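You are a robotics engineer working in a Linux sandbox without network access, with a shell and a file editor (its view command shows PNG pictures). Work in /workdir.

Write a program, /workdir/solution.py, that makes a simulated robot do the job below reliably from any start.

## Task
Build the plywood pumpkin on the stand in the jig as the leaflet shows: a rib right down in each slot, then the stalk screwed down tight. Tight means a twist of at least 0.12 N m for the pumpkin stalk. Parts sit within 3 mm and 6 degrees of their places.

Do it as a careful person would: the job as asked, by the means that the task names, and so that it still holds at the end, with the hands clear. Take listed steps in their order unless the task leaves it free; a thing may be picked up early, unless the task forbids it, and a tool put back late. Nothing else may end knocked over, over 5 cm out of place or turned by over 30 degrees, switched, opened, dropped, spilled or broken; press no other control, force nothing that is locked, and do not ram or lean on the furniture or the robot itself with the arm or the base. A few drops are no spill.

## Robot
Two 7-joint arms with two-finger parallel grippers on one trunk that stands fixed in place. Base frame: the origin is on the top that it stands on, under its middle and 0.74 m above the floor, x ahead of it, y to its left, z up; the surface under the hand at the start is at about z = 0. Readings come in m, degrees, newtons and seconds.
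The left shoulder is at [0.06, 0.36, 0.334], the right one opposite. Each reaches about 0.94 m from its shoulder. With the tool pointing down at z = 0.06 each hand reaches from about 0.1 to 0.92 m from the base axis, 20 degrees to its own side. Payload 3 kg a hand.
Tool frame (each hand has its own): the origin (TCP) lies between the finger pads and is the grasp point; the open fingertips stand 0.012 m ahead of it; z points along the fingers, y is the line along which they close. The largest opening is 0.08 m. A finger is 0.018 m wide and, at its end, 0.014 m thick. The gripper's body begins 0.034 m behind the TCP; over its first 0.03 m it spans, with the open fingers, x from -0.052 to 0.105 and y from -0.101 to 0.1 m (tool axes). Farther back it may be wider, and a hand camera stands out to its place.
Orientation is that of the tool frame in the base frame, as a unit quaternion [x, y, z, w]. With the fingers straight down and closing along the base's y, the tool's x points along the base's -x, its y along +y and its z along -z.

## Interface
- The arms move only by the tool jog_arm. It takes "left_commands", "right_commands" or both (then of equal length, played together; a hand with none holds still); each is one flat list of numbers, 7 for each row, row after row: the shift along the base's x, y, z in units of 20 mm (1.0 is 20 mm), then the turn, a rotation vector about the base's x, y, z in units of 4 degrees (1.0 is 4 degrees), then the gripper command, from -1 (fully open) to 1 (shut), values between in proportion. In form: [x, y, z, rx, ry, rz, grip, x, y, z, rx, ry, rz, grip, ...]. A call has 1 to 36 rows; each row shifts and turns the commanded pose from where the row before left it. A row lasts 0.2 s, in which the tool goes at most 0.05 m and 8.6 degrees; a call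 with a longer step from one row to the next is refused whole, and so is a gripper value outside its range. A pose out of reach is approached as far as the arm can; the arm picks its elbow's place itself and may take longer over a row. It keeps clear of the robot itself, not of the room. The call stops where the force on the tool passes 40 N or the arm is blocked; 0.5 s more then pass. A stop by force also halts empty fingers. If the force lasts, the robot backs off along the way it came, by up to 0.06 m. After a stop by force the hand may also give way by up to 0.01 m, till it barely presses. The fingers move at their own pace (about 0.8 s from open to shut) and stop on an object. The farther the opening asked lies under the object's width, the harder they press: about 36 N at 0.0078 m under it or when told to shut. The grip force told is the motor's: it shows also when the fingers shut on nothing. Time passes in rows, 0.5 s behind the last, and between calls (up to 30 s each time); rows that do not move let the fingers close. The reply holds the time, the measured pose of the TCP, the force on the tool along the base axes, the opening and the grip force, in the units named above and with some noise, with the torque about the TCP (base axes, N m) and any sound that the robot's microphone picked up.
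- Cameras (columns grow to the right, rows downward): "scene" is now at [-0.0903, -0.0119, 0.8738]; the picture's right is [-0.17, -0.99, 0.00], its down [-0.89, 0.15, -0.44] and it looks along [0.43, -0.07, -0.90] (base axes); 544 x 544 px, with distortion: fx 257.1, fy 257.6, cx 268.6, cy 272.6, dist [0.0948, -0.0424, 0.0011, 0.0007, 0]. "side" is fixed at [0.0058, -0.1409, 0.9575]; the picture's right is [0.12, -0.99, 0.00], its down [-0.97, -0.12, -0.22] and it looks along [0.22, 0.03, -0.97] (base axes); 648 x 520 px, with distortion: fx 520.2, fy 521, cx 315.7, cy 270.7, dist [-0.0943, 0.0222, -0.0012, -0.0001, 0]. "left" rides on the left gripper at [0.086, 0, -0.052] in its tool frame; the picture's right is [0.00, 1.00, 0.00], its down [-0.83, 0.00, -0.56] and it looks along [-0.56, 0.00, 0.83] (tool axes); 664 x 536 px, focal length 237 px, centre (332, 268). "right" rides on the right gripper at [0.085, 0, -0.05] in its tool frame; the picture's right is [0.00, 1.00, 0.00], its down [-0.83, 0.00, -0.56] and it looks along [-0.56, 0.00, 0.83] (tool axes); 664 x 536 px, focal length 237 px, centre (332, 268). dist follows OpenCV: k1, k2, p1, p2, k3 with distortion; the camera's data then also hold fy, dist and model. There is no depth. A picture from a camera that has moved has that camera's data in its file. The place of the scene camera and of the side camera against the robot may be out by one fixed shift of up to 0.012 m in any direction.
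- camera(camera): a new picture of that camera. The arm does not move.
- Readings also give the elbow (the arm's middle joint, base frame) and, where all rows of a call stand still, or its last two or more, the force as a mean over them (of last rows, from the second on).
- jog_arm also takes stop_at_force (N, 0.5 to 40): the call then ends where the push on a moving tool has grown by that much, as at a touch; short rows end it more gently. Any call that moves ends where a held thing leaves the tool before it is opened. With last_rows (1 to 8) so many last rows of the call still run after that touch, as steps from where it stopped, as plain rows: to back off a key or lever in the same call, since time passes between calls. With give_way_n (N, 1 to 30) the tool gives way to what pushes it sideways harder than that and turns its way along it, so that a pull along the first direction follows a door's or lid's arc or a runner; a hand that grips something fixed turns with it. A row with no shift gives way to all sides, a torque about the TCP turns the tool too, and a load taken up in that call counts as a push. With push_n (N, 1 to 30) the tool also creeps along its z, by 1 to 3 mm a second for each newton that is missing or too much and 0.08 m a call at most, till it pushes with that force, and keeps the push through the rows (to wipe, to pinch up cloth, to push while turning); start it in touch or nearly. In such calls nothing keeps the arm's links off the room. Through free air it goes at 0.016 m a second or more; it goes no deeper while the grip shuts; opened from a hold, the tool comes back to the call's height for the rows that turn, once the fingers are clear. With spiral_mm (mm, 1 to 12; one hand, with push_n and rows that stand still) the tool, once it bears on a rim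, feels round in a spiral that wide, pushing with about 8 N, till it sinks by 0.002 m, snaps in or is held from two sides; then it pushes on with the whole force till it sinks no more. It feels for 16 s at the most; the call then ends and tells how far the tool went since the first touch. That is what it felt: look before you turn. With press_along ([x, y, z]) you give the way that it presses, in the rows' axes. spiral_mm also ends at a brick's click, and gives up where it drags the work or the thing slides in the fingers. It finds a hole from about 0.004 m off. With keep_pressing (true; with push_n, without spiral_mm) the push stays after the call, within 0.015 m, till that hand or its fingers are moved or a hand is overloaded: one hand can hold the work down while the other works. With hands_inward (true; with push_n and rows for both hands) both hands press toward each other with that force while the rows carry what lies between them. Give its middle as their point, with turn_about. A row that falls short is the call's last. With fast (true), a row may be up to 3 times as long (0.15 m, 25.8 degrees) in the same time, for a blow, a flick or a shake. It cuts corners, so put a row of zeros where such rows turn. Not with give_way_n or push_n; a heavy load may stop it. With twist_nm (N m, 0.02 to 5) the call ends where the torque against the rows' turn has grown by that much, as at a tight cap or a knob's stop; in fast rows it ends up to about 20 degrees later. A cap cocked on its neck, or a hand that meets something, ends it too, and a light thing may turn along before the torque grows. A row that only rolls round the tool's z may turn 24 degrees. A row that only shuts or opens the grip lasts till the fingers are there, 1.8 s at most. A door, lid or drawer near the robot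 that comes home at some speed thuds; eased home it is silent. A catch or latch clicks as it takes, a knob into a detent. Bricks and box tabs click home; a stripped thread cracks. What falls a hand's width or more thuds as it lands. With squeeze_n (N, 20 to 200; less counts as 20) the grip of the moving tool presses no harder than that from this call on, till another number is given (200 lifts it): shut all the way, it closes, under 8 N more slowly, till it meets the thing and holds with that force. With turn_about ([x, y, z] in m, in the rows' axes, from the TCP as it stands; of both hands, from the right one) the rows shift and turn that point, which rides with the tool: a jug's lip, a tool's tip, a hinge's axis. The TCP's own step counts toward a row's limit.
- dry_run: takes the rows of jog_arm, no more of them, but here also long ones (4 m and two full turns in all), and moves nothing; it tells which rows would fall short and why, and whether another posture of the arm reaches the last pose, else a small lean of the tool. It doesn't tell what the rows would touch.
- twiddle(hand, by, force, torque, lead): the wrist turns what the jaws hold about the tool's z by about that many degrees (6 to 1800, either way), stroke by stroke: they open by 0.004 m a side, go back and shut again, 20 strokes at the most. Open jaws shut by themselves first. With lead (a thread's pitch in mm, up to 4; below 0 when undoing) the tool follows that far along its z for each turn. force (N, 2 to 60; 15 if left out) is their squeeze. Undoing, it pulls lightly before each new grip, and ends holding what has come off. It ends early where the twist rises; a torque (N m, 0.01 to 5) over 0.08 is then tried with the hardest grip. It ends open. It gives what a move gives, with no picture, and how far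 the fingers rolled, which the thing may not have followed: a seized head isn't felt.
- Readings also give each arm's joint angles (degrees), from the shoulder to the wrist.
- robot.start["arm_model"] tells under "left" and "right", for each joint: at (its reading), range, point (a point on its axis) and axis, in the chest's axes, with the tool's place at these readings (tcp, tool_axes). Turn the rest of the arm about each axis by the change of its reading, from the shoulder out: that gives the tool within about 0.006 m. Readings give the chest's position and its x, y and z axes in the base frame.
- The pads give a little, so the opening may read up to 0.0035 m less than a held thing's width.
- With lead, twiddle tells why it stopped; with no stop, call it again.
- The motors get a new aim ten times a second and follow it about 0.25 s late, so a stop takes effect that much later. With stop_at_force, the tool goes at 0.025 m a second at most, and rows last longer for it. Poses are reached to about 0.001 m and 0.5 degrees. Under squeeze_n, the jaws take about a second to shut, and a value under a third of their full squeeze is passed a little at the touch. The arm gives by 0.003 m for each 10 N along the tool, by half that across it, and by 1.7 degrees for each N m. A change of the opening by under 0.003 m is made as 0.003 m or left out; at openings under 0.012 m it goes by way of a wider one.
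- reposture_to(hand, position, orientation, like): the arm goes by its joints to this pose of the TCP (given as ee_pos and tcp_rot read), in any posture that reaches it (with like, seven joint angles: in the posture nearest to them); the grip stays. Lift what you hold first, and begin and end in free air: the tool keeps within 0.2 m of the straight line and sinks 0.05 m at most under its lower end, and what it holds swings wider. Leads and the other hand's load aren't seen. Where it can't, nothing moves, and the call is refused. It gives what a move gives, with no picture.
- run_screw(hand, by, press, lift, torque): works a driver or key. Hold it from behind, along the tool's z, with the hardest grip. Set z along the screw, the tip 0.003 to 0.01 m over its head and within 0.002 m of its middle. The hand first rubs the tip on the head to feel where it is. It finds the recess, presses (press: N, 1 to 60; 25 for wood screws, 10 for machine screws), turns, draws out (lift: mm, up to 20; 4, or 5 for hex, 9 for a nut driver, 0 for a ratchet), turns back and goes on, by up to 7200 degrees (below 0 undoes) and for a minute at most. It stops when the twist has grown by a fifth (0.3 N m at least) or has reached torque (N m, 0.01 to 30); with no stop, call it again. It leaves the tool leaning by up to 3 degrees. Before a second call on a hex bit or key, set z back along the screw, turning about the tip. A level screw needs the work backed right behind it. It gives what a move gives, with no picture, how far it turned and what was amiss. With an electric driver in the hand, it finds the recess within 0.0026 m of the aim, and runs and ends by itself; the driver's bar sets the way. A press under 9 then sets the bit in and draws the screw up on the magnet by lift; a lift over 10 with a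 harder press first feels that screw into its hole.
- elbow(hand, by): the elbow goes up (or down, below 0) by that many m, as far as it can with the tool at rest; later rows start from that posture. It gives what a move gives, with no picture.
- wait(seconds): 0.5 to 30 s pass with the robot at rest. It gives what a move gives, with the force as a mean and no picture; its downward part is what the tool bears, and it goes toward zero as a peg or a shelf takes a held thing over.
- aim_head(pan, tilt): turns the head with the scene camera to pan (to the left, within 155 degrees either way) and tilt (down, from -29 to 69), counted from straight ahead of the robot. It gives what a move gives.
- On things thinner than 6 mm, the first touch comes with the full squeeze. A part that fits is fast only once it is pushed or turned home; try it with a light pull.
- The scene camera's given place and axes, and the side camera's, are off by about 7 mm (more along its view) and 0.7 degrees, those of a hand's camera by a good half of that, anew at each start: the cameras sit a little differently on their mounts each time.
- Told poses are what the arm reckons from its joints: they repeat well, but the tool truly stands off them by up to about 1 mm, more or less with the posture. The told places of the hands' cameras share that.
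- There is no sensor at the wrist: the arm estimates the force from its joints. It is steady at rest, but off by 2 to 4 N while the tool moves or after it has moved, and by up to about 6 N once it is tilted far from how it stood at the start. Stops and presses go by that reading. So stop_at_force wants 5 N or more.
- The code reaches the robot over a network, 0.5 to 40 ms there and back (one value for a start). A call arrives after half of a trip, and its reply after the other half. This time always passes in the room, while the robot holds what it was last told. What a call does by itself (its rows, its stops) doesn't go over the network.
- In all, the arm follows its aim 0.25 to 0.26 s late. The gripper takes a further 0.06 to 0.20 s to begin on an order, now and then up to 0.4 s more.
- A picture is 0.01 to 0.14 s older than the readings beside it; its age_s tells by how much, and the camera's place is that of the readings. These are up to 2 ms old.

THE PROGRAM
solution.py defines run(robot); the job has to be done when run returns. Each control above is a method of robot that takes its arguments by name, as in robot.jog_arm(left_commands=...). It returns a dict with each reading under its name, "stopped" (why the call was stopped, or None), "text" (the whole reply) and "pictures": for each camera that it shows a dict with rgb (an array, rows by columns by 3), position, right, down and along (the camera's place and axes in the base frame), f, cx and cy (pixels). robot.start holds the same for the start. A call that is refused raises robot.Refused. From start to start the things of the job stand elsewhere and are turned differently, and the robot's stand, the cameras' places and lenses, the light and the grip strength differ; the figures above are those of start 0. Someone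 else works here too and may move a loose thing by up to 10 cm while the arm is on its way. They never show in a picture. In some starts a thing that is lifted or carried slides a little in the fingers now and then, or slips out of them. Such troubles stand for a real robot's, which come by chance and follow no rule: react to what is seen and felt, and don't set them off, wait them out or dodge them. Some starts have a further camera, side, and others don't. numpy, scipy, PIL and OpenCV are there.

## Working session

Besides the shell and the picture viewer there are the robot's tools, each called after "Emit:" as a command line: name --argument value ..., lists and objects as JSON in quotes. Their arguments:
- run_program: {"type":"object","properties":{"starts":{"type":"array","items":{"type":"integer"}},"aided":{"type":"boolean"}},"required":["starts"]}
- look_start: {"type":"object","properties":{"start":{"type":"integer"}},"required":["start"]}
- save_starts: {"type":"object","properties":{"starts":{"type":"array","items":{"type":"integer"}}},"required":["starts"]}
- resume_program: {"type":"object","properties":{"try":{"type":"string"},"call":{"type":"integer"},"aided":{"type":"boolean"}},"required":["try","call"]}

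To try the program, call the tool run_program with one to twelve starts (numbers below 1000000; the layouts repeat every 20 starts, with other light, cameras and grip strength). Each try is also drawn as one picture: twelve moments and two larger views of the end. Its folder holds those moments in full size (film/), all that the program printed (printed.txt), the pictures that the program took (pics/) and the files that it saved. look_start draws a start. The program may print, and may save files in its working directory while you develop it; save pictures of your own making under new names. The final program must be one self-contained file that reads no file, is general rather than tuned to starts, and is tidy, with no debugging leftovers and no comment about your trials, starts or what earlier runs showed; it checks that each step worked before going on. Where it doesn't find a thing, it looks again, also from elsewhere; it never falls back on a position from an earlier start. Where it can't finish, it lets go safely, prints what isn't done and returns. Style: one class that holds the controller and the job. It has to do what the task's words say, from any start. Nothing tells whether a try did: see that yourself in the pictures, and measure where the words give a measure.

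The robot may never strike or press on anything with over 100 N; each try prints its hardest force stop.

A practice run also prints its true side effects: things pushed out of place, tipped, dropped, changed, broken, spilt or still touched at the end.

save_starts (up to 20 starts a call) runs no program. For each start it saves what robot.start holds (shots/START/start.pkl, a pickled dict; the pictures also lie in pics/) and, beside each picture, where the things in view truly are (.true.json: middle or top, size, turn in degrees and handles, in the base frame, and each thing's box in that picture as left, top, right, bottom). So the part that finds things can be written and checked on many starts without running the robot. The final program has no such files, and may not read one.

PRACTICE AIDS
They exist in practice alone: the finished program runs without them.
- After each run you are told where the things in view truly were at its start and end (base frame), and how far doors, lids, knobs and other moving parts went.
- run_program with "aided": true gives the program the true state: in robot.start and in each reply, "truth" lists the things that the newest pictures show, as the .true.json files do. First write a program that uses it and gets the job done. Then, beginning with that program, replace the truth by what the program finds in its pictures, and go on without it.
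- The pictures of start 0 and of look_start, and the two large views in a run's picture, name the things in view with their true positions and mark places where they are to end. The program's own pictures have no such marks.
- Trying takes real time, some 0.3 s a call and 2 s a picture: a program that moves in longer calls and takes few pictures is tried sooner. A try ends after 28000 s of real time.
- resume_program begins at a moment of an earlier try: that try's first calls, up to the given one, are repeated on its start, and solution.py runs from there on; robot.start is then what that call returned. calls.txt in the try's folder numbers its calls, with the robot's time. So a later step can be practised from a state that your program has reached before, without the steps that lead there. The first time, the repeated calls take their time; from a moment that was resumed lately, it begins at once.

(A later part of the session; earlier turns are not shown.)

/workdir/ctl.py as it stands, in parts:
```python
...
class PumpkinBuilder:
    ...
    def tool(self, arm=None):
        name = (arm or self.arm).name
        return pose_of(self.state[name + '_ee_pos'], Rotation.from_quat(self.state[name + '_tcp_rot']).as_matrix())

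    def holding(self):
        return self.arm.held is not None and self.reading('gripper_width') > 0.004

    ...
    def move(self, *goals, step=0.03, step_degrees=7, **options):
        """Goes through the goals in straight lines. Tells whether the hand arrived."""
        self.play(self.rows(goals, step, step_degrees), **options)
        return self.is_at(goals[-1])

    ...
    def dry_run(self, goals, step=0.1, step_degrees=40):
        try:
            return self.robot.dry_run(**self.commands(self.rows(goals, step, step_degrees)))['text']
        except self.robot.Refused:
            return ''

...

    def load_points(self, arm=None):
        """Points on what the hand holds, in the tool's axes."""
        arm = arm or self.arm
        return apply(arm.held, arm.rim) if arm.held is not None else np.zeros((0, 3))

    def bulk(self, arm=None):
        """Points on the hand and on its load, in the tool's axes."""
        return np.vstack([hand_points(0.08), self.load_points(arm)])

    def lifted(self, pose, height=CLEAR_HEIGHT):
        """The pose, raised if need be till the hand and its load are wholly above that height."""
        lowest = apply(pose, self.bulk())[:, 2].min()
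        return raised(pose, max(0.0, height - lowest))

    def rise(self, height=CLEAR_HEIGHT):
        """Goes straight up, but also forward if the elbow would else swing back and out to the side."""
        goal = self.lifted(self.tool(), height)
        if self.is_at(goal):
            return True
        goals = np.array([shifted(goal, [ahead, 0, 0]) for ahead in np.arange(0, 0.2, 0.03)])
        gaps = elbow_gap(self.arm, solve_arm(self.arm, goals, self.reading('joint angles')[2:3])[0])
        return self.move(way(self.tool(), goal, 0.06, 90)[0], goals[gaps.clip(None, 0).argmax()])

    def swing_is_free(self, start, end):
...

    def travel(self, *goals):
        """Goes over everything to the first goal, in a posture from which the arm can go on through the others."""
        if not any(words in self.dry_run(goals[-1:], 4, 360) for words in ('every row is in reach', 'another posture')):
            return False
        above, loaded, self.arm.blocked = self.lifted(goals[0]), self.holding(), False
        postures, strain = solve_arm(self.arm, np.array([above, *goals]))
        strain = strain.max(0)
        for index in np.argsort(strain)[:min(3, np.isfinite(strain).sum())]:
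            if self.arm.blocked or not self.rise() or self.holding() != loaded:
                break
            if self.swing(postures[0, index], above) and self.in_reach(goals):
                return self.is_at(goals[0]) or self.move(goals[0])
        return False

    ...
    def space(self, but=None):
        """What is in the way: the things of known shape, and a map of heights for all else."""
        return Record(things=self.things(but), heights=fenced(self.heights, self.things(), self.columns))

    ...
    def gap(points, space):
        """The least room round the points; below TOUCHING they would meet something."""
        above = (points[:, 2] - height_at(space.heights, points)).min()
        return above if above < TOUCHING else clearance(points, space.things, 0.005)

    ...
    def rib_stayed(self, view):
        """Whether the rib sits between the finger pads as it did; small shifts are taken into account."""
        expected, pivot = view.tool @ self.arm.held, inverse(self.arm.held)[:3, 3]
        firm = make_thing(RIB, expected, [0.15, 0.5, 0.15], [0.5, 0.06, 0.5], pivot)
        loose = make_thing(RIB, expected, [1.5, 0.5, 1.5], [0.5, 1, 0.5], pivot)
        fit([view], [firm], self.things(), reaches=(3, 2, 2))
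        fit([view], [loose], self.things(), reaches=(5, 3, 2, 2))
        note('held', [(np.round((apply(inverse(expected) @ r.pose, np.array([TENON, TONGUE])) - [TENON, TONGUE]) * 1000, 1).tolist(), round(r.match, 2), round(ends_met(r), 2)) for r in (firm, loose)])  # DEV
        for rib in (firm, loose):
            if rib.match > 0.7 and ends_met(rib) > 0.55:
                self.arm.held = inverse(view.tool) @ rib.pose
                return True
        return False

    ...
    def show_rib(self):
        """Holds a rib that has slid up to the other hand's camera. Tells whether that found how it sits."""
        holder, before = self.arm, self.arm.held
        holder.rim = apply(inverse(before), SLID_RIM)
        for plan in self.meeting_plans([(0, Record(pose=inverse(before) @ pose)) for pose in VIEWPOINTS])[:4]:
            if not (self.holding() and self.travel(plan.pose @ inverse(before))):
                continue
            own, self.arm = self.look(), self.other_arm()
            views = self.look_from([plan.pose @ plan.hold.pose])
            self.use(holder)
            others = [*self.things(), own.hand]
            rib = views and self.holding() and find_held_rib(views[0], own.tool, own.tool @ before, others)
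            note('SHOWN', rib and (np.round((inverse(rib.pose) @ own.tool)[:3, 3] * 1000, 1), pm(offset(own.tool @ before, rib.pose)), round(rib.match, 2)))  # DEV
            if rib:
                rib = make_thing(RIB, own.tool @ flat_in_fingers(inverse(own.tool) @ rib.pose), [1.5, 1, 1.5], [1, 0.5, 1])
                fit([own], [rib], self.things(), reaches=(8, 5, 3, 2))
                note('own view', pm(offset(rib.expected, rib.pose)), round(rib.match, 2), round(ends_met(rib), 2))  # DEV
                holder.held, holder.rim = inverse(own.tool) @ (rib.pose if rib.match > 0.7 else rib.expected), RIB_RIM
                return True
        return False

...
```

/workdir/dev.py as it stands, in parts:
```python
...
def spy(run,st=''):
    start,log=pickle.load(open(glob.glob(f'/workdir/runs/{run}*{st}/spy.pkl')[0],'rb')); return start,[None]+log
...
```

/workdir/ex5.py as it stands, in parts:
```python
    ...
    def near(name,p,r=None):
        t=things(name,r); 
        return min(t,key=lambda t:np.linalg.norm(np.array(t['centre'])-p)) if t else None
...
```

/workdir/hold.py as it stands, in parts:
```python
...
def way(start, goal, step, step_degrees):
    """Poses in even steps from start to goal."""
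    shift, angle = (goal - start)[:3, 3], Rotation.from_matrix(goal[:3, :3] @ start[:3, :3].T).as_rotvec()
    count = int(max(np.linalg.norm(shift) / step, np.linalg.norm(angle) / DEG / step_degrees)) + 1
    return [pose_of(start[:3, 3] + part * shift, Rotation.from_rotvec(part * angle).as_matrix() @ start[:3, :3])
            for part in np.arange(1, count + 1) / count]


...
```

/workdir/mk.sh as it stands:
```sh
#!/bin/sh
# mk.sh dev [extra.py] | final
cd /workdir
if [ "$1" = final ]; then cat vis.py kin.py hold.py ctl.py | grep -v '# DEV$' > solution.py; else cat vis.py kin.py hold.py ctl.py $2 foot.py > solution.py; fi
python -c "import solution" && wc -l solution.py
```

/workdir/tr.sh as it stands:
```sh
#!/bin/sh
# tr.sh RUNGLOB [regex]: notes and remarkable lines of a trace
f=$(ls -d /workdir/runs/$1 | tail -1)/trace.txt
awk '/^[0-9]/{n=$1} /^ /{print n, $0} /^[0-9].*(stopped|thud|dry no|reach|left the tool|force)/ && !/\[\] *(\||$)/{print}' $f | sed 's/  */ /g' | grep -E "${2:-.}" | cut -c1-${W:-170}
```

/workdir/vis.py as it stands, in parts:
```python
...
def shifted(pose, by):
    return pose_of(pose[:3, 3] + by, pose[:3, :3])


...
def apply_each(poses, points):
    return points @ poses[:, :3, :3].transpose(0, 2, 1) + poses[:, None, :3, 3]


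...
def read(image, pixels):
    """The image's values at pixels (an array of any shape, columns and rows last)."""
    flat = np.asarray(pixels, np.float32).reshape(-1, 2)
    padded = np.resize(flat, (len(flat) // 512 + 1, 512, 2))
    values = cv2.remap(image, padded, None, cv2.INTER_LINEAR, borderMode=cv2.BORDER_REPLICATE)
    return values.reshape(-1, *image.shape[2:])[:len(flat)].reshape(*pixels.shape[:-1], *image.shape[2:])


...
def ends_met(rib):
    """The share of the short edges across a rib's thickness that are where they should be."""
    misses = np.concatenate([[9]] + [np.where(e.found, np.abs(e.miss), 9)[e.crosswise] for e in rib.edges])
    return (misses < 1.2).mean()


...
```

```bash
cd /workdir && sed -n 400,760p vis.py
```

```text
ROOM = table_grid([0.35, 0], 0.75, 0, ROOM_CELL)


def carve(heights, view):
    """Lowers the map of how high things may stand, wherever the view shows bare table behind."""
    camera = camera_of(view)
    bare = cv2.erode(cv2.blur(view.table, (3, 3)) * view.clear, np.ones((3, 3), np.uint8))
    for level in np.r_[0:0.06:0.01, 0.06:0.27:0.015]:
        points = ROOM + level * UP
        free = (read(bare, project(view, camera, points)) > 0.6) & ((points - camera[:3, 3]) @ camera[:3, 2] > 0.02)
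        heights[free] = np.minimum(heights[free], level)


def room_cells(points):
    return np.rint((points - ROOM[0, 0])[..., :2] / ROOM_CELL).astype(np.int32).clip(0, min(ROOM.shape[:2]) - 1)


def height_at(heights, points):
    cells = room_cells(points)
    return heights[cells[..., 0], cells[..., 1]]


def footprints(things):
    """A map of the room that is 1 under the things and just round them."""
    covered = np.zeros(ROOM.shape[:2], np.uint8)
    for thing in things:
        corners = np.vstack([apply(thing.pose, solid.corners.reshape(-1, 3)) for solid in thing.shape])
        cv2.fillConvexPoly(covered, cv2.convexHull(room_cells(corners)[:, ::-1].copy()), 1)
    return cv2.dilate(covered, np.ones((5, 5), np.uint8))


def fenced(heights, things, columns):
    """The map to plan by: no entries for what is known by its shape, a little margin, and walls round the table."""
    seen = (heights == 0).astype(np.uint8)
    heights = cv2.dilate(np.minimum(heights, TALLEST) * (1 - footprints(things)), np.ones((3, 3), np.uint8))
    for column in columns:
        near = np.linalg.norm((ROOM - column)[..., :2], axis=2) < 0.16
        heights[near], seen[near] = 0, 1
    table = cv2.fillConvexPoly(np.zeros_like(seen), cv2.convexHull(cv2.findNonZero(seen)), 1)
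    return np.where(cv2.erode(table, np.ones((3, 3), np.uint8)) > 0, heights, UNSEEN)


def table_width(heights, side):
    """How far the bare table was seen to go to the left (1) or right (-1), ahead of the robot."""
    ahead = (ROOM[:, 0, 0] > 0.15) & (ROOM[:, 0, 0] < 0.5)
    return np.median((side * ROOM[..., 1] * (heights == 0)).max(1)[ahead])


def clearance(points, things, enough=0.02):
    """How far each set of points stays from the things, if less than enough."""
    gaps = np.full(points.shape[:-1], enough)
    low, high = points.reshape(-1, 3).min(0, initial=9), points.reshape(-1, 3).max(0, initial=-9)
    for thing in things:
        for solid in thing.shape:
            corners = apply(thing.pose, solid.corners)
            if (corners.min((0, 1)) > high + enough).any() or (corners.max((0, 1)) < low - enough).any():
                continue
            local = apply(solid.to_local @ inverse(thing.pose), points)
            beyond = np.maximum(solid.low - local, local - solid.high)
            near = beyond.max(-1) < enough
            across = np.linalg.norm(beyond[near][:, :2].clip(0), axis=1) - depth_inside(solid, local[near])
            gaps[near] = np.minimum(gaps[near], np.maximum(across, beyond[near][:, 2]))
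    return gaps.min(-1)


# ---------------------------------------------------------------- finding the parts

def colour_at(views, colour, points):
    """How well the views that show the points agree that they have that colour (a map for each view)."""
    total = count = 0
    for view, image in zip(views, colour):
        pixels = project(view, camera_of(view), points)
        shown = read(view.clear, pixels)
        total, count = total + shown * read(image, pixels), count + shown
    return total / np.maximum(count, min(len(views), 2))


def peaks(score, count, radius):
    """The indices of the highest local maxima, at least radius cells apart."""
    score = score.copy()
    for _ in range(count):
        index = np.unravel_index(score.argmax(), score.shape)
        yield index
        cv2.circle(score, (int(index[1]), int(index[0])), radius, float(score.min()), -1)


def best_turn(scores):
    """Of (angle, map) pairs, the best value in each cell and the angle that gave it."""
    best = angles = None
    for angle, score in scores:
        if best is None:
            best, angles = score, np.full(score.shape, float(angle))
        angles[score > best] = angle
        best = np.maximum(best, score)
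    return best, angles


def correlate(image, points, weights):
    """The weighted sum of the image at the points (m), laid out round each of its cells."""
    cells = np.rint(np.asarray(points) / CELL).astype(int)
    half = np.abs(cells).max()
    kernel = np.zeros((2 * half + 1,) * 2, np.float32)
    np.add.at(kernel, tuple((cells + half).T), weights)
    return cv2.filter2D(image, -1, kernel, borderType=cv2.BORDER_CONSTANT)


def find_stand(view, middle, half):
    """The empty stand in one view: a wooden square with six dark slots. None if it is not there."""
    grid = table_grid(middle, half, BASE_TOP * MM)
    light, wood = (colour_at([view], [image], grid) for image in (view.light, view.wood + view.orange))
    dark = cv2.morphologyEx(light, cv2.MORPH_BLACKHAT, np.ones((9, 9), np.uint8)).clip(0, 0.8) / 0.8 * wood
    dark, wood = cv2.GaussianBlur(dark, (0, 0), 0.7), cv2.GaussianBlur(wood, (0, 0), 1.5)
    slots = np.vstack([turned([[r, 0] for r in range(37, 54, 2)], angle) for angle in SLOT_HEADINGS]) * MM
    corners = box(-1, 1, -1, 1) * MM

    def score(angle):
        total = correlate(dark, turned(slots, angle), 1) - correlate(dark, turned(slots, angle + 30), 1)
        square = correlate(wood, turned(corners * 58, angle), 1) - correlate(wood, turned(corners * 78, angle), 1)
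        return total / len(slots) + square / 8

    best, angles = best_turn((angle, score(angle)) for angle in range(-90, 90, 3))
    stands = []
    for index, angle in product(peaks(best, 3, 10), (0, 60, -60)):
        pose = pose_of(grid[index] * [1, 1, 0], turn(UP, angles[index] + angle))
        stands.append(make_thing(STAND, pose, 6, [0.5, 0.5, 4]))
        fit([view], stands[-1:], reaches=(4, 3, 2, 2))
    stand = max(stands, key=lambda thing: thing.match)
    return stand if stand.match > 0.55 and stand.seen > 60 else None


def inner_points(solid, pitch, margin):
    """Points spread over the middle plane of a solid."""
    low, high = solid.low, solid.high
    grid = np.stack(np.meshgrid(*(np.arange(low[i], high[i], pitch) for i in (0, 1)), (low[2] + high[2]) / 2), -1)
    return apply(inverse(solid.to_local), grid[depth_inside(solid, grid) > margin])


RIB_POINTS = inner_points(RIB[0], 6 * MM, 2 * MM)


def colour_share(views, thing, points, colour, others=()):
    """The share of a thing's points that have its colour, wherever nothing else stands before them."""
    points, values = apply(thing.pose, points), [np.zeros(3)]
    for view in views:
        camera = camera_of(view)
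        pixels = project(view, camera, points)
        shown = in_picture(view, pixels) & visible(points, camera[:3, 3], [view.hand, *others])
        values.append(read(getattr(view, colour), pixels[shown]))
    return float(np.concatenate(values).mean())


def find_standing_ribs(views, middle, half, others):
    """The ribs that stand upright in slots."""
    heights = RIB_POINTS[:, 2].round(4)
    layers = [(colour_at(views, [view.orange for view in views], table_grid(middle, half, height)),
               RIB_POINTS[heights == height, :2] - [0.06, 0]) for height in np.unique(heights[heights > 0.025])[::2]]
    count = sum(len(points) for _, points in layers)

    def score(angle):
        return sum(correlate(image, turned(np.r_[points, points + [0, 0.012], points - [0, 0.012]], angle),
                             np.repeat([1, -0.3, -0.3], len(points))) for image, points in layers) / count

    best, angles = best_turn((angle, score(angle)) for angle in range(0, 360, 6))
    grid, ribs = table_grid(middle, half, 0), []
    for index in peaks(best, 10, 18):
        pose = pose_of(grid[index], turn(UP, angles[index])) @ pose_of([-0.06, 0, 0])
        ribs.append(make_thing(SLOTTED_RIB, pose, [5, 5, 0.5], [1, 1, 5], TENON))
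        fit(views, ribs[-1:], others, reaches=(6, 4, 3))
    ribs = [rib for rib in ribs if colour_share(views, rib, RIB_POINTS[heights > 0.025], 'orange', others) > 0.8]
    fit(views, ribs, others, reaches=(3, 2))
    return [rib for rib in ribs if rib.match > 0.55]


def overlap(view, camera, solid, pose, evidence):
    """The sum of the evidence over the pixels that a solid would cover."""
    corners = project(view, camera, apply(pose, solid.corners))
    x0, y0 = np.maximum(corners.min((0, 1)), 0).astype(int)
    x1, y1 = np.maximum(corners.max((0, 1)) + 2, 0).astype(int)
    patch = evidence[y0:y1, x0:x1]
    return patch[draw_solid(np.zeros(patch.shape, np.uint8), corners - [x0, y0]) > 0].sum() if patch.size else 0.0


def climb(score, poses, pivot, shift_mm, turn_degrees, rounds=10, count=100, keep=16):
    """A random search that starts from the poses and narrows in; gives the best few, the very best first."""
    random, pivot, poses = np.random.default_rng(0), pose_of(pivot), np.array(poses)
    spread = np.r_[np.broadcast_to(shift_mm, 3) * MM, np.broadcast_to(turn_degrees, 3) * DEG]
    values = np.array(score(poses))
    for width, kept in zip(np.geomspace(1, 0.2, rounds), np.geomspace(keep, keep / 8 + 1, rounds)):
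        best = np.argsort(-values)[:round(kept)]
        poses, values = poses[best], values[best]
        for _ in range(max(1, count // len(poses))):
            steps = random.normal(size=(len(poses), 6)) * spread * width
            tried = poses @ pivot @ poses_of(steps[:, :3], steps[:, 3:]) @ inverse(pivot)
            reached = np.array(score(tried))
            poses[reached > values], values = tried[reached > values], np.maximum(values, reached)
    return list(poses[np.argsort(-values)])


def find_leaflet(views, middle, others):
    """The leaflet that faces the robot from behind the middle: a board with a light border. None if there is none."""
    rim = LEAFLET[0].samples[::2]
    inner, outer = rim[:, 0] - 0.004 * rim[:, 2], rim[:, 0] + 0.008 * rim[:, 2]
    maps = [(view, camera_of(view), cv2.GaussianBlur(view.light - view.table, (0, 0), 1.5)) for view in views]

    def score(poses):
        total = 0
        for view, camera, image in maps:
            within, beyond = (project(view, camera, apply_each(poses, points)) for points in (inner, outer))
            total += ((read(image, within) - read(image, beyond)) * read(view.clear, within)).clip(-1, 1).mean(1)
        return total

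    starts = [pose_of(place, turn(UP, yaw)) for yaw in range(-18, 19, 6)
              for place in table_grid(middle + [0.2, 0, 0], 0.2, 0, 0.01).reshape(-1, 3)]
    leaflet = make_thing(LEAFLET, climb(score, starts, [0, 0, 0], [4, 10, 0], [0, 0, 2], count=400, keep=40)[0],
                         [8, 8, 1], [0.3, 1, 3])
    fit(views, [leaflet], others, reaches=(6, 4, 3, 2))
    return leaflet if leaflet.match > 0.5 else None


def ends_met(rib):
    """The share of the short edges across a rib's thickness that are where they should be."""
    misses = np.concatenate([[9]] + [np.where(e.found, np.abs(e.miss), 9)[e.crosswise] for e in rib.edges])
    return (misses < 1.2).mean()


def stray_orange(view, others):
    """Above zero where orange shows that no known rib explains, below zero where no rib can be."""
    camera = camera_of(view)
    ribs = outline_of(view, camera, [other for other in others if other.shape[0] is RIB[0]])
    orange = view.orange * (1 - cv2.dilate(ribs, np.ones((5, 5), np.uint8)))
    return (orange - (1 - view.orange) * (1 - 0.8 * outline_of(view, camera, others))) * view.clear


def orange_spots(views, middle, half, others, heights):
    """The middles of the biggest lumps of stray orange in what was free space."""
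    maps = [cv2.dilate(stray_orange(view, others), np.ones((3, 3), np.uint8)) for view in views]
    grid = table_grid(middle, half, 0, 0.005)
    points = grid + np.arange(0.005, 0.16, 0.01)[:, None, None, None] * UP
    values = np.array([read(image, project(view, camera_of(view), points)) for view, image in zip(views, maps)])
    lump = ((values > 0.5).sum(0) >= 2) & (values.min(0) > -0.5) & (points[..., 2] > height_at(heights, grid) - 0.01)
    lump[lump] = clearance(points[lump][:, None], others) > 0
    weights = ((values > 0.5).sum(0) ** 3 * lump).astype(np.float32)
    density = cv2.GaussianBlur(weights.sum(0), (0, 0), 5)
    for index in peaks(density, 3, 22):
        near = weights * (np.linalg.norm(grid - grid[index], axis=2) < 0.085)
        if (near > 0).sum() > 20:
            yield (points * near[..., None]).sum((0, 1, 2)) / near.sum()


def rib_score(views, others):
    """A function that tells for many poses of a rib at once how much stray orange each would explain."""
    maps = [(view, camera_of(view), cv2.GaussianBlur(stray_orange(view, others), (0, 0), 1.5)) for view in views]

    def score(poses):
        points, total = apply_each(poses, RIB_POINTS), 0
        for view, camera, image in maps:
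            sight = points.mean(1) - camera[:3, 3]
            distance = np.linalg.norm(sight, axis=1)
            facing = np.abs((sight * poses[:, :3, 1]).sum(1) / distance).clip(0, 1)
            total += read(image, project(view, camera, points)).mean(1) * (facing + 0.3 * np.sqrt(1 - facing ** 2))
        return total + points[..., 2].min(1).clip(None, 0) / 0.01

    return score


RIB_CENTRE = RIB_POINTS.mean(0)
RIB_TURNS = np.array([pose_of(rotation=turn(UP, a) @ turn([1, 0, 0], b) @ turn([0, 1, 0], c)) @ pose_of(-RIB_CENTRE)
                      for b in range(-90, 91, 15) for c in range(0, 360, 15)
                      for a in np.linspace(0, 360, int(24 * np.cos(b * DEG)) + 1, endpoint=False)])


def fit_rib(views, poses, others, shift_mm, turn_degrees):
    """The best fit of a rib from any of the poses. None if the views do not bear it out."""
    ribs = [make_thing(RIB, pose, shift_mm, turn_degrees, RIB_CENTRE) for pose in poses]
    for rib in ribs:
        fit(views, [rib], others, reaches=(5, 4, 3, 2, 2))
        rib.orange = colour_share(views, rib, RIB_POINTS, 'orange', others)
    rib = max(ribs, key=lambda thing: thing.match * thing.orange)
    return rib if rib.match > 0.5 and rib.orange > 0.7 else None


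def find_loose_rib(views, middle, others):
    """A rib that lies, leans or stands near the middle in any way at all."""
    score = rib_score(views, others)
    starts = np.concatenate([pose_of(middle * [1, 1, part]) @ RIB_TURNS for part in (0.4, 0.8, 1.2)])
    poses = []
    for pose in climb(score, starts, RIB_CENTRE, 6, 9, rounds=12, count=4000, keep=400):
        if all(np.abs(apply(pose, RIB_POINTS) - apply(other, RIB_POINTS)).max() > 0.012 for other in poses):
            poses.append(pose)
    return fit_rib(views, poses[:4], others, 5, 6)


def find_held_rib(view, tool, expected, others):
    """A rib that has slid in its plane between another hand's fingers, from a view of its face."""
    pivot = apply(inverse(expected), tool[:3, 3]) * [1, 0, 1]
    starts = [expected @ pose_of(pivot, turn([0, 1, 0], angle)) @ pose_of(-point)
              for point in inner_points(RIB[0], 5 * MM, -3.5 * MM) for angle in range(0, 360, 6)]
    poses = climb(rib_score([view], others), starts, RIB_CENTRE, [3, 0, 3], [0, 4, 0], count=400, keep=24)
    return fit_rib([view], poses, others, [4, 1, 4], [1, 4, 1])


def ring(radius, height, count):
    return np.c_[circle(radius, count), np.full(count, height)] * MM


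DISC_POINTS = ring(21, 4, 16)
PEG_POINTS = np.vstack([ring(7, height, 5) for height in (20, 27, 34, 40)])


def fit_stalk(views, pose, others, shift_mm, tilt_degrees, reaches=(5, 3, 2)):
    """Fits the stalk near a pose, trying every turn of its six-sided peg. None if it is not there."""
    tilt = [*np.broadcast_to(tilt_degrees, 2), 15]
    tries = [make_thing(STALK, pose, shift_mm, tilt) for _ in range(3)]
    for stalk, angle in zip(tries, (0, 20, -20)):
        stalk.pose = pose @ spin(angle)
        fit(views, [stalk], others, reaches)
    stalk = max(tries, key=lambda thing: thing.match)
    peg = Record(shape=STALK[1:], pose=stalk.pose)
    stalk.disc = colour_share(views, stalk, DISC_POINTS, 'olive', [peg, *others])
    stalk.peg = colour_share(views, stalk, PEG_POINTS, 'wood', [Record(shape=STALK[:1], pose=stalk.pose), *others])
    return stalk if stalk.match > 0.45 and stalk.disc > 0.4 and stalk.peg > 0.55 else None


def stalk_score(views):
    """A function that tells how well poses of the stalk cover the stalk's colours in the views."""
    maps = [(view, camera_of(view), (2 * view.olive - 1) * (1 - view.wood) * view.clear,
             (view.wood - 0.7) * (1 - view.olive) * view.clear) for view in views]
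    return lambda poses: [sum(overlap(view, camera, STALK[0], pose, disc) + overlap(view, camera, STALK[3], pose, peg)
                              for view, camera, disc, peg in maps) for pose in poses]


LYING_STALK = pose_of([0, 0, 23.6 * MM], turn([0, 1, 0], 109))


def find_stalk(views, middle, half, others):
    """The stalk, standing or lying. None if the views do not show it."""
    score, grid = stalk_score(views), table_grid(middle, half, 0)
    olive = np.maximum(*(colour_at(views, [view.olive for view in views], grid + height * UP)
                         for height in (0.003, 0.024)))
    olive = cv2.GaussianBlur(olive, (0, 0), 7)
    for index in peaks(olive, 4, 25):
        if olive[index] < 0.04:
            break
        place = pose_of(grid[index])
        standing = climb(score, [place], [0, 0, 0], [7, 7, 0], 0, rounds=6, count=16)[0]
        stalk = fit_stalk(views, standing, others, [4, 4, 0.5], 0.3)
        if stalk is None or stalk.match < 0.6:
            starts = [place @ spin(angle) @ rest for angle in range(0, 360, 20)
                      for rest in (LYING_STALK, pose_of([0, 0, 0.02], turn([0, 1, 0], 30)))]
            tilted = fit_stalk(views, climb(score, starts, [0, 0, 0], 6, [12, 12, 0])[0], others, 4, 8)
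            stalk = max([stalk, tilted], key=lambda thing: thing.match if thing else 0)
        if stalk:
            return stalk
    return None
```

```bash
cd /workdir && grep -n "refused\|dry no\|reach" runs/016_start8/trace.txt | cut -c1-260 | head -40; W=200 ./tr.sh 016_start8 | tail -60
```

```text
174:170 dry no s; no clear posture reaches the last pose from here; it does with the tool turned by [0.0, 15.0, 0.0] degrees about the base axes)
175:171 dry no s; no clear posture reaches the last pose from here; it does with the tool turned by [0.0, 15.0, 0.0] degrees about the base axes)
176:172 dry no s; no clear posture reaches the last pose from here; it does with the tool turned by [0.0, 15.0, 2.0] degrees about the base axes)
177:173 dry no s; no clear posture reaches the last pose from here; it does with the tool turned by [0.0, 15.0, 2.0] degrees about the base axes)
178:174 dry no s; no clear posture reaches the last pose from here; it does with the tool turned by [0.0, 15.0, 0.0] degrees about the base axes)
179:175 dry no s; no clear posture reaches the last pose from here; it does with the tool turned by [0.0, 15.0, 0.0] degrees about the base axes)
180:176 dry no s; no clear posture reaches the last pose from here; it does with the tool turned by [0.0, 15.0, 0.0] degrees about the base axes)
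181:177 dry no s; no clear posture reaches the last pose from here; it does with the tool turned by [0.0, 15.0, 0.0] degrees about the base axes)
182:178 dry no s; no clear posture reaches the last pose from here; it does with the tool turned by [0.0, 15.0, 2.0] degrees about the base axes)
183:179 dry no s; no clear posture reaches the last pose from here; it does with the tool turned by [0.0, 15.0, 2.0] degrees about the base axes)
184:180 dry no  no clear posture reaches the last pose from here; it does with the tool turned by [-11.0, 10.0, 2.0] degrees about the base axes)
185:181 dry no  no clear posture reaches the last pose from here; it does with the tool turned by [-11.0, 10.0, 2.0] degrees about the base axes)
186:182 dry no ; no clear posture reaches the last pose from here; it does with the tool turned by [0.0, 15.0, -2.0] degrees about the base axes)
187:183 dry no ; no clear posture reaches the last pose from here; it does with the tool turned by [0.0, 15.0, -2.0] degrees about the base axes)
188:184 dry no ; no clear posture reaches the last pose from here; it does with the tool turned by [0.0, 15.0, -2.0] degrees about the base axes)
189:185 dry no ; no clear posture reaches the last pose from here; it does with the tool turned by [0.0, 15.0, -2.0] degrees about the base axes)
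190:186 dry no s; no clear posture reaches the last pose from here; it does with the tool turned by [0.0, 15.0, 2.0] degrees about the base axes)
191:187 dry no s; no clear posture reaches the last pose from here; it does with the tool turned by [0.0, 15.0, 2.0] degrees about the base axes)
192:188 dry no  no clear posture reaches the last pose from here; it does with the tool turned by [-11.0, 10.0, 2.0] degrees about the base axes)
193:189 dry no  no clear posture reaches the last pose from here; it does with the tool turned by [-11.0, 10.0, 2.0] degrees about the base axes)
194:190 dry no ; no clear posture reaches the last pose from here; it does with the tool turned by [0.0, 15.0, -2.0] degrees about the base axes)
195:191 dry no ; no clear posture reaches the last pose from here; it does with the tool turned by [0.0, 15.0, -2.0] degrees about the base axes)
196:192 dry no  no clear posture reaches the last pose from here; it does with the tool turned by [-11.0, 10.0, 2.0] degrees about the base axes)
197:193 dry no  no clear posture reaches the last pose from here; it does with the tool turned by [-11.0, 10.0, 2.0] degrees about the base axes)
248:  refused reposture_to it found no way there; nothing moved
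249:  refused reposture_to it found no way there; nothing moved
250:  refused reposture_to it found no way there; nothing moved
251:  refused reposture_to it found no way there; nothing moved
252:  refused reposture_to it found no way there; nothing moved
253:  refused reposture_to it found no way there; nothing moved
254:  refused reposture_to it found no way there; nothing moved
255:  refused reposture_to it found no way there; nothing moved
256:  refused reposture_to it found no way there; nothing moved
257:  refused reposture_to it found no way there; nothing moved
258:  refused reposture_to it found no way there; nothing moved
259:  refused reposture_to it found no way there; nothing moved
260:  refused reposture_to it found no way there; nothing moved
261:247 dry no ; no clear posture reaches the last pose from here; it does with the tool turned by [-30.0, 3.0, 0.0] degrees about the base axes)
262:248 dry no ; no clear posture reaches the last pose from here; it does with the tool turned by [-30.0, 3.0, 0.0] degrees about the base axes)
263:249 dry no ; no clear posture reaches the last pose from here; it does with the tool turned by [-30.0, 3.0, 0.0] degrees about the base axes)
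252 refused reposture_to it found no way there; nothing moved
256 dry no ; no clear posture reaches the last pose from here; it does with the tool turned by [-30.0, 3.0, 0.0] degrees about the base axes)
257 dry no ; no clear posture reaches the last pose from here; it does with the tool turned by [-30.0, 3.0, 0.0] degrees about the base axes)
258 dry no ; no clear posture reaches the last pose from here; it does with the tool turned by [-12.0, 9.0, 0.0] degrees about the base axes)
259 dry no ; no clear posture reaches the last pose from here; it does with the tool turned by [-12.0, 9.0, 0.0] degrees about the base axes)
259 refused reposture_to it found no way there; nothing moved
259 refused reposture_to it found no way there; nothing moved
259 refused reposture_to it found no way there; nothing moved
261 dry no no clear posture reaches the last pose from here; it does with the tool turned by [-28.0, 10.0, 0.0] degrees about the base axes)
262 dry no no clear posture reaches the last pose from here; it does with the tool turned by [-28.0, 10.0, 0.0] degrees about the base axes)
263 dry no no clear posture reaches the last pose from here; it does with the tool turned by [-24.0, 17.0, 0.0] degrees about the base axes)
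264 dry no no clear posture reaches the last pose from here; it does with the tool turned by [-24.0, 17.0, 0.0] degrees about the base axes)
265 dry no no clear posture reaches the last pose from here; it does with the tool turned by [-28.0, 10.0, 0.0] degrees about the base axes)
266 dry no no clear posture reaches the last pose from here; it does with the tool turned by [-28.0, 10.0, 0.0] degrees about the base axes)
267 dry no no clear posture reaches the last pose from here; it does with the tool turned by [-24.0, 17.0, 0.0] degrees about the base axes)
268 dry no no clear posture reaches the last pose from here; it does with the tool turned by [-24.0, 17.0, 0.0] degrees about the base axes)
269 dry no ; no clear posture reaches the last pose from here; it does with the tool turned by [-14.0, 5.0, 0.0] degrees about the base axes)
270 dry no ; no clear posture reaches the last pose from here; it does with the tool turned by [-14.0, 5.0, 0.0] degrees about the base axes)
271 dry no ; no clear posture reaches the last pose from here; it does with the tool turned by [-12.0, 9.0, 0.0] degrees about the base axes)
272 dry no ; no clear posture reaches the last pose from here; it does with the tool turned by [-12.0, 9.0, 0.0] degrees about the base axes)
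273 dry no ; no clear posture reaches the last pose from here; it does with the tool turned by [-14.0, 5.0, 0.0] degrees about the base axes)
274 dry no ; no clear posture reaches the last pose from here; it does with the tool turned by [-14.0, 5.0, 0.0] degrees about the base axes)
275 dry no no clear posture reaches the last pose from here; it does with the tool turned by [-28.0, 10.0, 0.0] degrees about the base axes)
276 dry no no clear posture reaches the last pose from here; it does with the tool turned by [-28.0, 10.0, 0.0] degrees about the base axes)
277 dry no ; no clear posture reaches the last pose from here; it does with the tool turned by [-29.0, 3.0, 6.0] degrees about the base axes)
278 dry no ; no clear posture reaches the last pose from here; it does with the tool turned by [-29.0, 3.0, 6.0] degrees about the base axes)
279 dry no no clear posture reaches the last pose from here; it does with the tool turned by [-28.0, 3.0, 11.0] degrees about the base axes)
280 dry no no clear posture reaches the last pose from here; it does with the tool turned by [-28.0, 3.0, 11.0] degrees about the base axes)
284 plan left 29.6 hold [ 0. 0. 30.] [180. 12. 135.] 0.044 lean 12 [41.6, 29.5, 40.5, 134.4, -25.7, 18.5, -39.0]
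285 stalk near ('[ 66.9 -178.9 0.1] [-0.2 0. 31.1]', 0.89)
291 held stalk [ 6.6 -0. 29.6] [-170.8 -7.6 129. ] 0.83
293 jogl t279.6 [ 68.9 -176.4 212.4] w0.0235 F[1.1, -1.0, -0.6] [] ['left hand out of reach, approached as far as the arm can: ro'] | stalk [2 1 9] z[0.182, 0.224] y42.0 t0
296 put down [160. -30. 0.] [ 0. 0. -129.6] lean 12 1.7
297 jogl t286.2 [159.9 -29.4 30.4] w0.0235 F[1.0, 0.2, 0.8] ['stop_at_force'] ['row 10 : the force on the tool changed by as much as was ask'] | stalk [2 0 9] z[0.0, 0.042] y3.0 t0
312 stalk at [160. -29.3 -0.5] [ 0. -0. -1.6] 0.9
316 plan left 2.4 hold [ 0. 0. 28.] [180. 0. -45.] 0.044 lean 0 [73.4, 8.1, 1.9, 155.5, -1.9, 16.4, -98.9]
317 stalk near ('[160.2 -29.2 0.1] [-0. -0.1 -0.7]', 0.88)
323 held stalk [ 0.1 -0.2 27.9] [-180. 0.3 -50.6] 0.77
329 held stalk [ 0.5 -0. 27.8] [179.6 0.3 -52.3] 0.75
329 stand [-0.2 0.3 0.2] [-0. -0. -0.] 0.85 208
329 foot [ 0.5 0.3 150.5]
331 held stalk [ 0.5 -0.1 27.8] [179.6 0.4 -52.8] 0.78
331 stand [-0.1 -0.1 0.3] [-0. -0. 0.] 0.9 180
331 foot [ -0.1 0.3 136.4]
333 held stalk [ 0.5 -0.1 27.8] [179.7 0.4 -54.1] 0.7
333 stand [-0.1 -0.1 -0. ] [-0. -0. -0.] 0.86 171
333 foot [ -0.3 0. 131.3]
334 jogl t318.1 [ 313.8 -135.7 152.4] w0.0236 F[2.5, 0.6, 1.1] ['stop_at_force'] ['row 9 : the force on the tool changed by as much as was aske'] | stalk [0 0 7] z[0.124, 0.166] y121.0 t0
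334 ON [ -0.2 -0.5 124.1]
335 turned [ 0.2 -0.4 123.9]
336 turned [ 0.4 -0.7 123.8]
337 held stalk [ 0.5 0.1 27.8] [179.5 -0.2 -57.3] 0.69
337 turned, seen [ 0.4 -0.8 123.9]
338 twil t385.9 [ 314.4 -134.7 149.3] w0.0376 F[1.1, -1.6, 0.4] ['hand', 'by', 'force', 'torque', 'lead'] ['fingers rolled: 1010.0', 'strokes: 7'] 
338 twiddle None [ 0.3 -0.1 121.1] [0.19, 0.12, -0.05]
339 twil t448.6 [ 314.8 -135.4 146.5] w0.0376 F[2.0, -1.5, -1.5] ['hand', 'by', 'force', 'torque', 'lead'] ['fingers rolled: 900.0', 'strokes: 6'] 
339 twiddle None [ 1.1 -0.7 118.3] [0.07, 0.33, -0.11]
340 twil t473.8 [ 314.2 -135.3 147. ] w0.0371 F[3.2, -1.4, 0.1] ['hand', 'by', 'force', 'torque', 'lead'] ['fingers rolled: 112.0', 'strokes: 3', 'stopped: the twist at the wrist rose to the torque as
340 twiddle the twist at the wrist rose to the torque asked for [ 0.9 -0.5 118.8] [0.2, 0.54, -0.07]
343 end stalk ('[ 0.7 -0.3 118. ] [ 0.2 -0.1 -3.1]', 0.7758862901950306)
```

```bash
cd /workdir && python - <<'EOF'
s=open('ctl.py').read()
def rep(a,b):
    global s
    assert s.count(a)==1,(s.count(a),a)
    s=s.replace(a,b)
rep("""    def load_points(self, arm=None):""","""    def can_get_to(self, pose):
        verdict = self.dry_run([pose], 4, 360)
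        return 'every row is in reach' in verdict or 'another posture' in verdict

    def load_points(self, arm=None):""")
rep("""        \"\"\"Goes straight up, but also forward if the elbow would else swing back and out to the side.\"\"\"
""","""        \"\"\"Goes straight up, but also forward if the elbow would else swing out to the side or the trunk is near.\"\"\"
""")
rep("""        return self.move(way(self.tool(), goal, 0.06, 90)[0], goals[gaps.clip(None, 0).argmax()])
""","""        if self.move(way(self.tool(), goal, 0.06, 90)[0], goals[gaps.clip(None, 0).argmax()]):
            return True
        return 'out of reach' in self.state['text'] and goal[0, 3] < 0.25 and self.move(goals[4])
""")
rep("""    def travel(self, *goals):
        \"\"\"Goes over everything to the first goal, in a posture from which the arm can go on through the others.\"\"\"
        if not any(words in self.dry_run(goals[-1:], 4, 360) for words in ('every row is in reach', 'another posture')):
            return False
        above, loaded, self.arm.blocked = self.lifted(goals[0]), self.holding(), False
""","""    def overhead(self, goal):
        \"\"\"A pose over everything with a free, straight way down to the goal. None if the arm gets to none.\"\"\"
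        for ahead in (0, 0.06, 0.12):
            above = shifted(self.lifted(goal), [ahead, 0, 0])
            descent = apply_each(np.array(way(above, goal, 0.01, 90)), self.bulk())
            if (not ahead or self.gap(np.vstack(descent), self.space()) > 0) and self.can_get_to(above):
                return above
        return None

    def travel(self, *goals):
        \"\"\"Goes over everything to the first goal, in a posture from which the arm can go on through the others.\"\"\"
        above = self.overhead(goals[0]) if self.can_get_to(goals[-1]) else None
        if above is None:
            return False
        loaded, self.arm.blocked = self.holding(), False
""")
rep("""            if rib.match > 0.7 and ends_met(rib) > 0.55:
                self.arm.held""","""            if rib.match > 0.58 and ends_met(rib) > 0.55 and rib.match + ends_met(rib) > 1.25:
                self.arm.held""")
rep("(rib.pose if rib.match > 0.7 else rib.expected)","(rib.pose if rib.match > 0.58 else rib.expected)")
open('ctl.py','w').write(s)
EOF
grep -h "^    held \[" runs/014*/trace.txt runs/016*/trace.txt | python -c "
import sys,ast
for l in sys.stdin:
    a=ast.literal_eval(l.strip()[5:]); print([(x[1],x[2]) for x in a],end=' ')
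"; ./mk.sh dev; grep -n "out of reach" runs/016_start8/trace.txt | head -3 | cut -c1-200; python - <<'EOF'
exec(open('/workdir/dev.py').read())
st,L=spy('016','start8')
print(L[293][2]['text'][:400], L[293][2]['stopped'])
for i in range(1,len(L)):
    if L[i][0]=='dry_run' and 'another' in L[i][2]['text']: print(L[i][2]['text']); break
EOF
```

```text
[(0.92, 0.92), (0.89, 0.92)] [(0.92, 0.89), (0.93, 0.89)] [(0.94, 0.92), (0.95, 0.92)] [(0.91, 0.89), (0.9, 0.89)] [(0.91, 0.92), (0.95, 0.92)] [(0.88, 0.89), (0.88, 0.89)] [(0.95, 0.92), (0.94, 0.92)] [(0.93, 0.89), (0.94, 0.89)] [(0.94, 0.89), (0.93, 0.89)] [(0.92, 0.8), (0.91, 0.8)] [(0.93, 0.89), (0.94, 0.89)] [(0.93, 0.8), (0.94, 0.8)] [(0.93, 0.89), (0.94, 0.89)] [(0.93, 0.8), (0.91, 0.8)] [(0.93, 0.89), (0.91, 0.89)] [(0.88, 0.8), (0.88, 0.8)] [(0.92, 0.89), (0.92, 0.89)] [(0.92, 0.8), (0.93, 0.8)] [(0.92, 0.89), (0.92, 0.89)] [(0.92, 0.8), (0.92, 0.8)] [(0.94, 0.89), (0.94, 0.89)] [(0.93, 0.8), (0.94, 0.8)] [(0.94, 0.89), (0.95, 0.89)] [(0.82, 0.8), (0.83, 0.8)] [(0.78, 0.92), (0.77, 0.92)] [(0.67, 0.89), (0.68, 0.89)] [(0.77, 0.92), (0.76, 0.92)] [(0.72, 0.89), (0.7, 0.89)] [(0.72, 0.92), (0.77, 0.92)] [(0.72, 0.89), (0.71, 0.67)] [(0.76, 0.85), (0.77, 0.85)] [(0.7, 0.67), (0.79, 0.78)] [(0.78, 0.62), (0.81, 0.92)] [(0.68, 0.44), (0.76, 0.89)] [(0.95, 0.92), (0.94, 0.92)] [(0.94, 0.89), (0.94, 0.89)] [(0.94, 0.92), (0.93, 0.92)] [(0.93, 0.89), (0.93, 0.89)] [(0.92, 0.92), (0.93, 0.92)] [(0.93, 0.89), (0.93, 0.89)] [(0.92, 0.92), (0.95, 0.92)] [(0.88, 0.89), (0.93, 0.89)] [(0.93, 0.92), (0.93, 0.92)] [(0.91, 0.89), (0.9, 0.78)] [(0.95, 0.92), (0.94, 0.92)] [(0.93, 0.89), (0.92, 0.89)] [(0.93, 0.89), (0.95, 0.89)] [(0.91, 0.8), (0.93, 0.8)] [(0.96, 0.89), (0.96, 0.89)] [(0.92, 0.8), (0.92, 0.8)] [(0.88, 0.92), (0.92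, 0.92)] [(0.92, 0.89), (0.92, 0.89)] [(0.92, 0.92), (0.9, 0.92)] [(0.88, 0.89), (0.89, 0.89)] [(0.92, 0.85), (0.9, 0.85)] [(0.91, 0.89), (0.92, 0.89)] [(0.94, 0.92), (0.93, 0.92)] [(0.94, 0.89), (0.94, 0.89)] [(0.94, 0.92), (0.94, 0.92)] [(0.94, 0.89), (0.93, 0.89)] [(0.94, 0.92), (0.95, 0.92)] [(0.94, 0.89), (0.95, 0.89)] [(0.9, 0.89), (0.89, 0.89)] [(0.88, 0.8), (0.91, 0.8)] [(0.9, 0.89), (0.89, 0.89)] [(0.91, 0.8), (0.9, 0.8)] [(0.92, 0.78), (0.92, 0.78)] [(0.93, 0.8), (0.93, 0.8)] [(0.93, 0.89), (0.92, 0.89)] [(0.84, 0.8), (0.85, 0.8)] [(0.94, 0.89), (0.95, 0.89)] [(0.91, 0.8), (0.91, 0.8)] [(0.9, 0.53), (0.93, 0.82)] [(0.93, 0.67), (0.93, 0.67)] 1896 solution.py
315:293 jogl t279.6 [  68.9 -176.4  212.4] w0.0235 F[1.1, -1.0, -0.6] [] ['left hand out of reach, approached as far as the arm can: ro'] | stalk [2 1 9] z[0.182, 0.224] y42.0 t0
t: 279.6
left_ee_pos: [0.0689, -0.1764, 0.2124]
left_tcp_rot: [0.936, 0.337, -0.099, 0.035]
left_contact_force: [1.1, -1.0, -0.6]
left_torque: [0.1, 0.22, -0.17]
left_gripper_width: 0.0235
left_grip_force: 43.0
left_joint angles: [19.7, 13.0, 67.4, 134.1, -3.9, 33.9, -51.3]
left_elbow: [0.1301, 0.254, 0.6349]
left hand out of reach, approached as far as the arm can: row 6 (row 6: the arm would mee None
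left hand would fall short: row 1 (row 1: the arm would meet the robot's body; short by 0.02 m and 14.0 degrees; another posture of the arm reaches the last pose)
```

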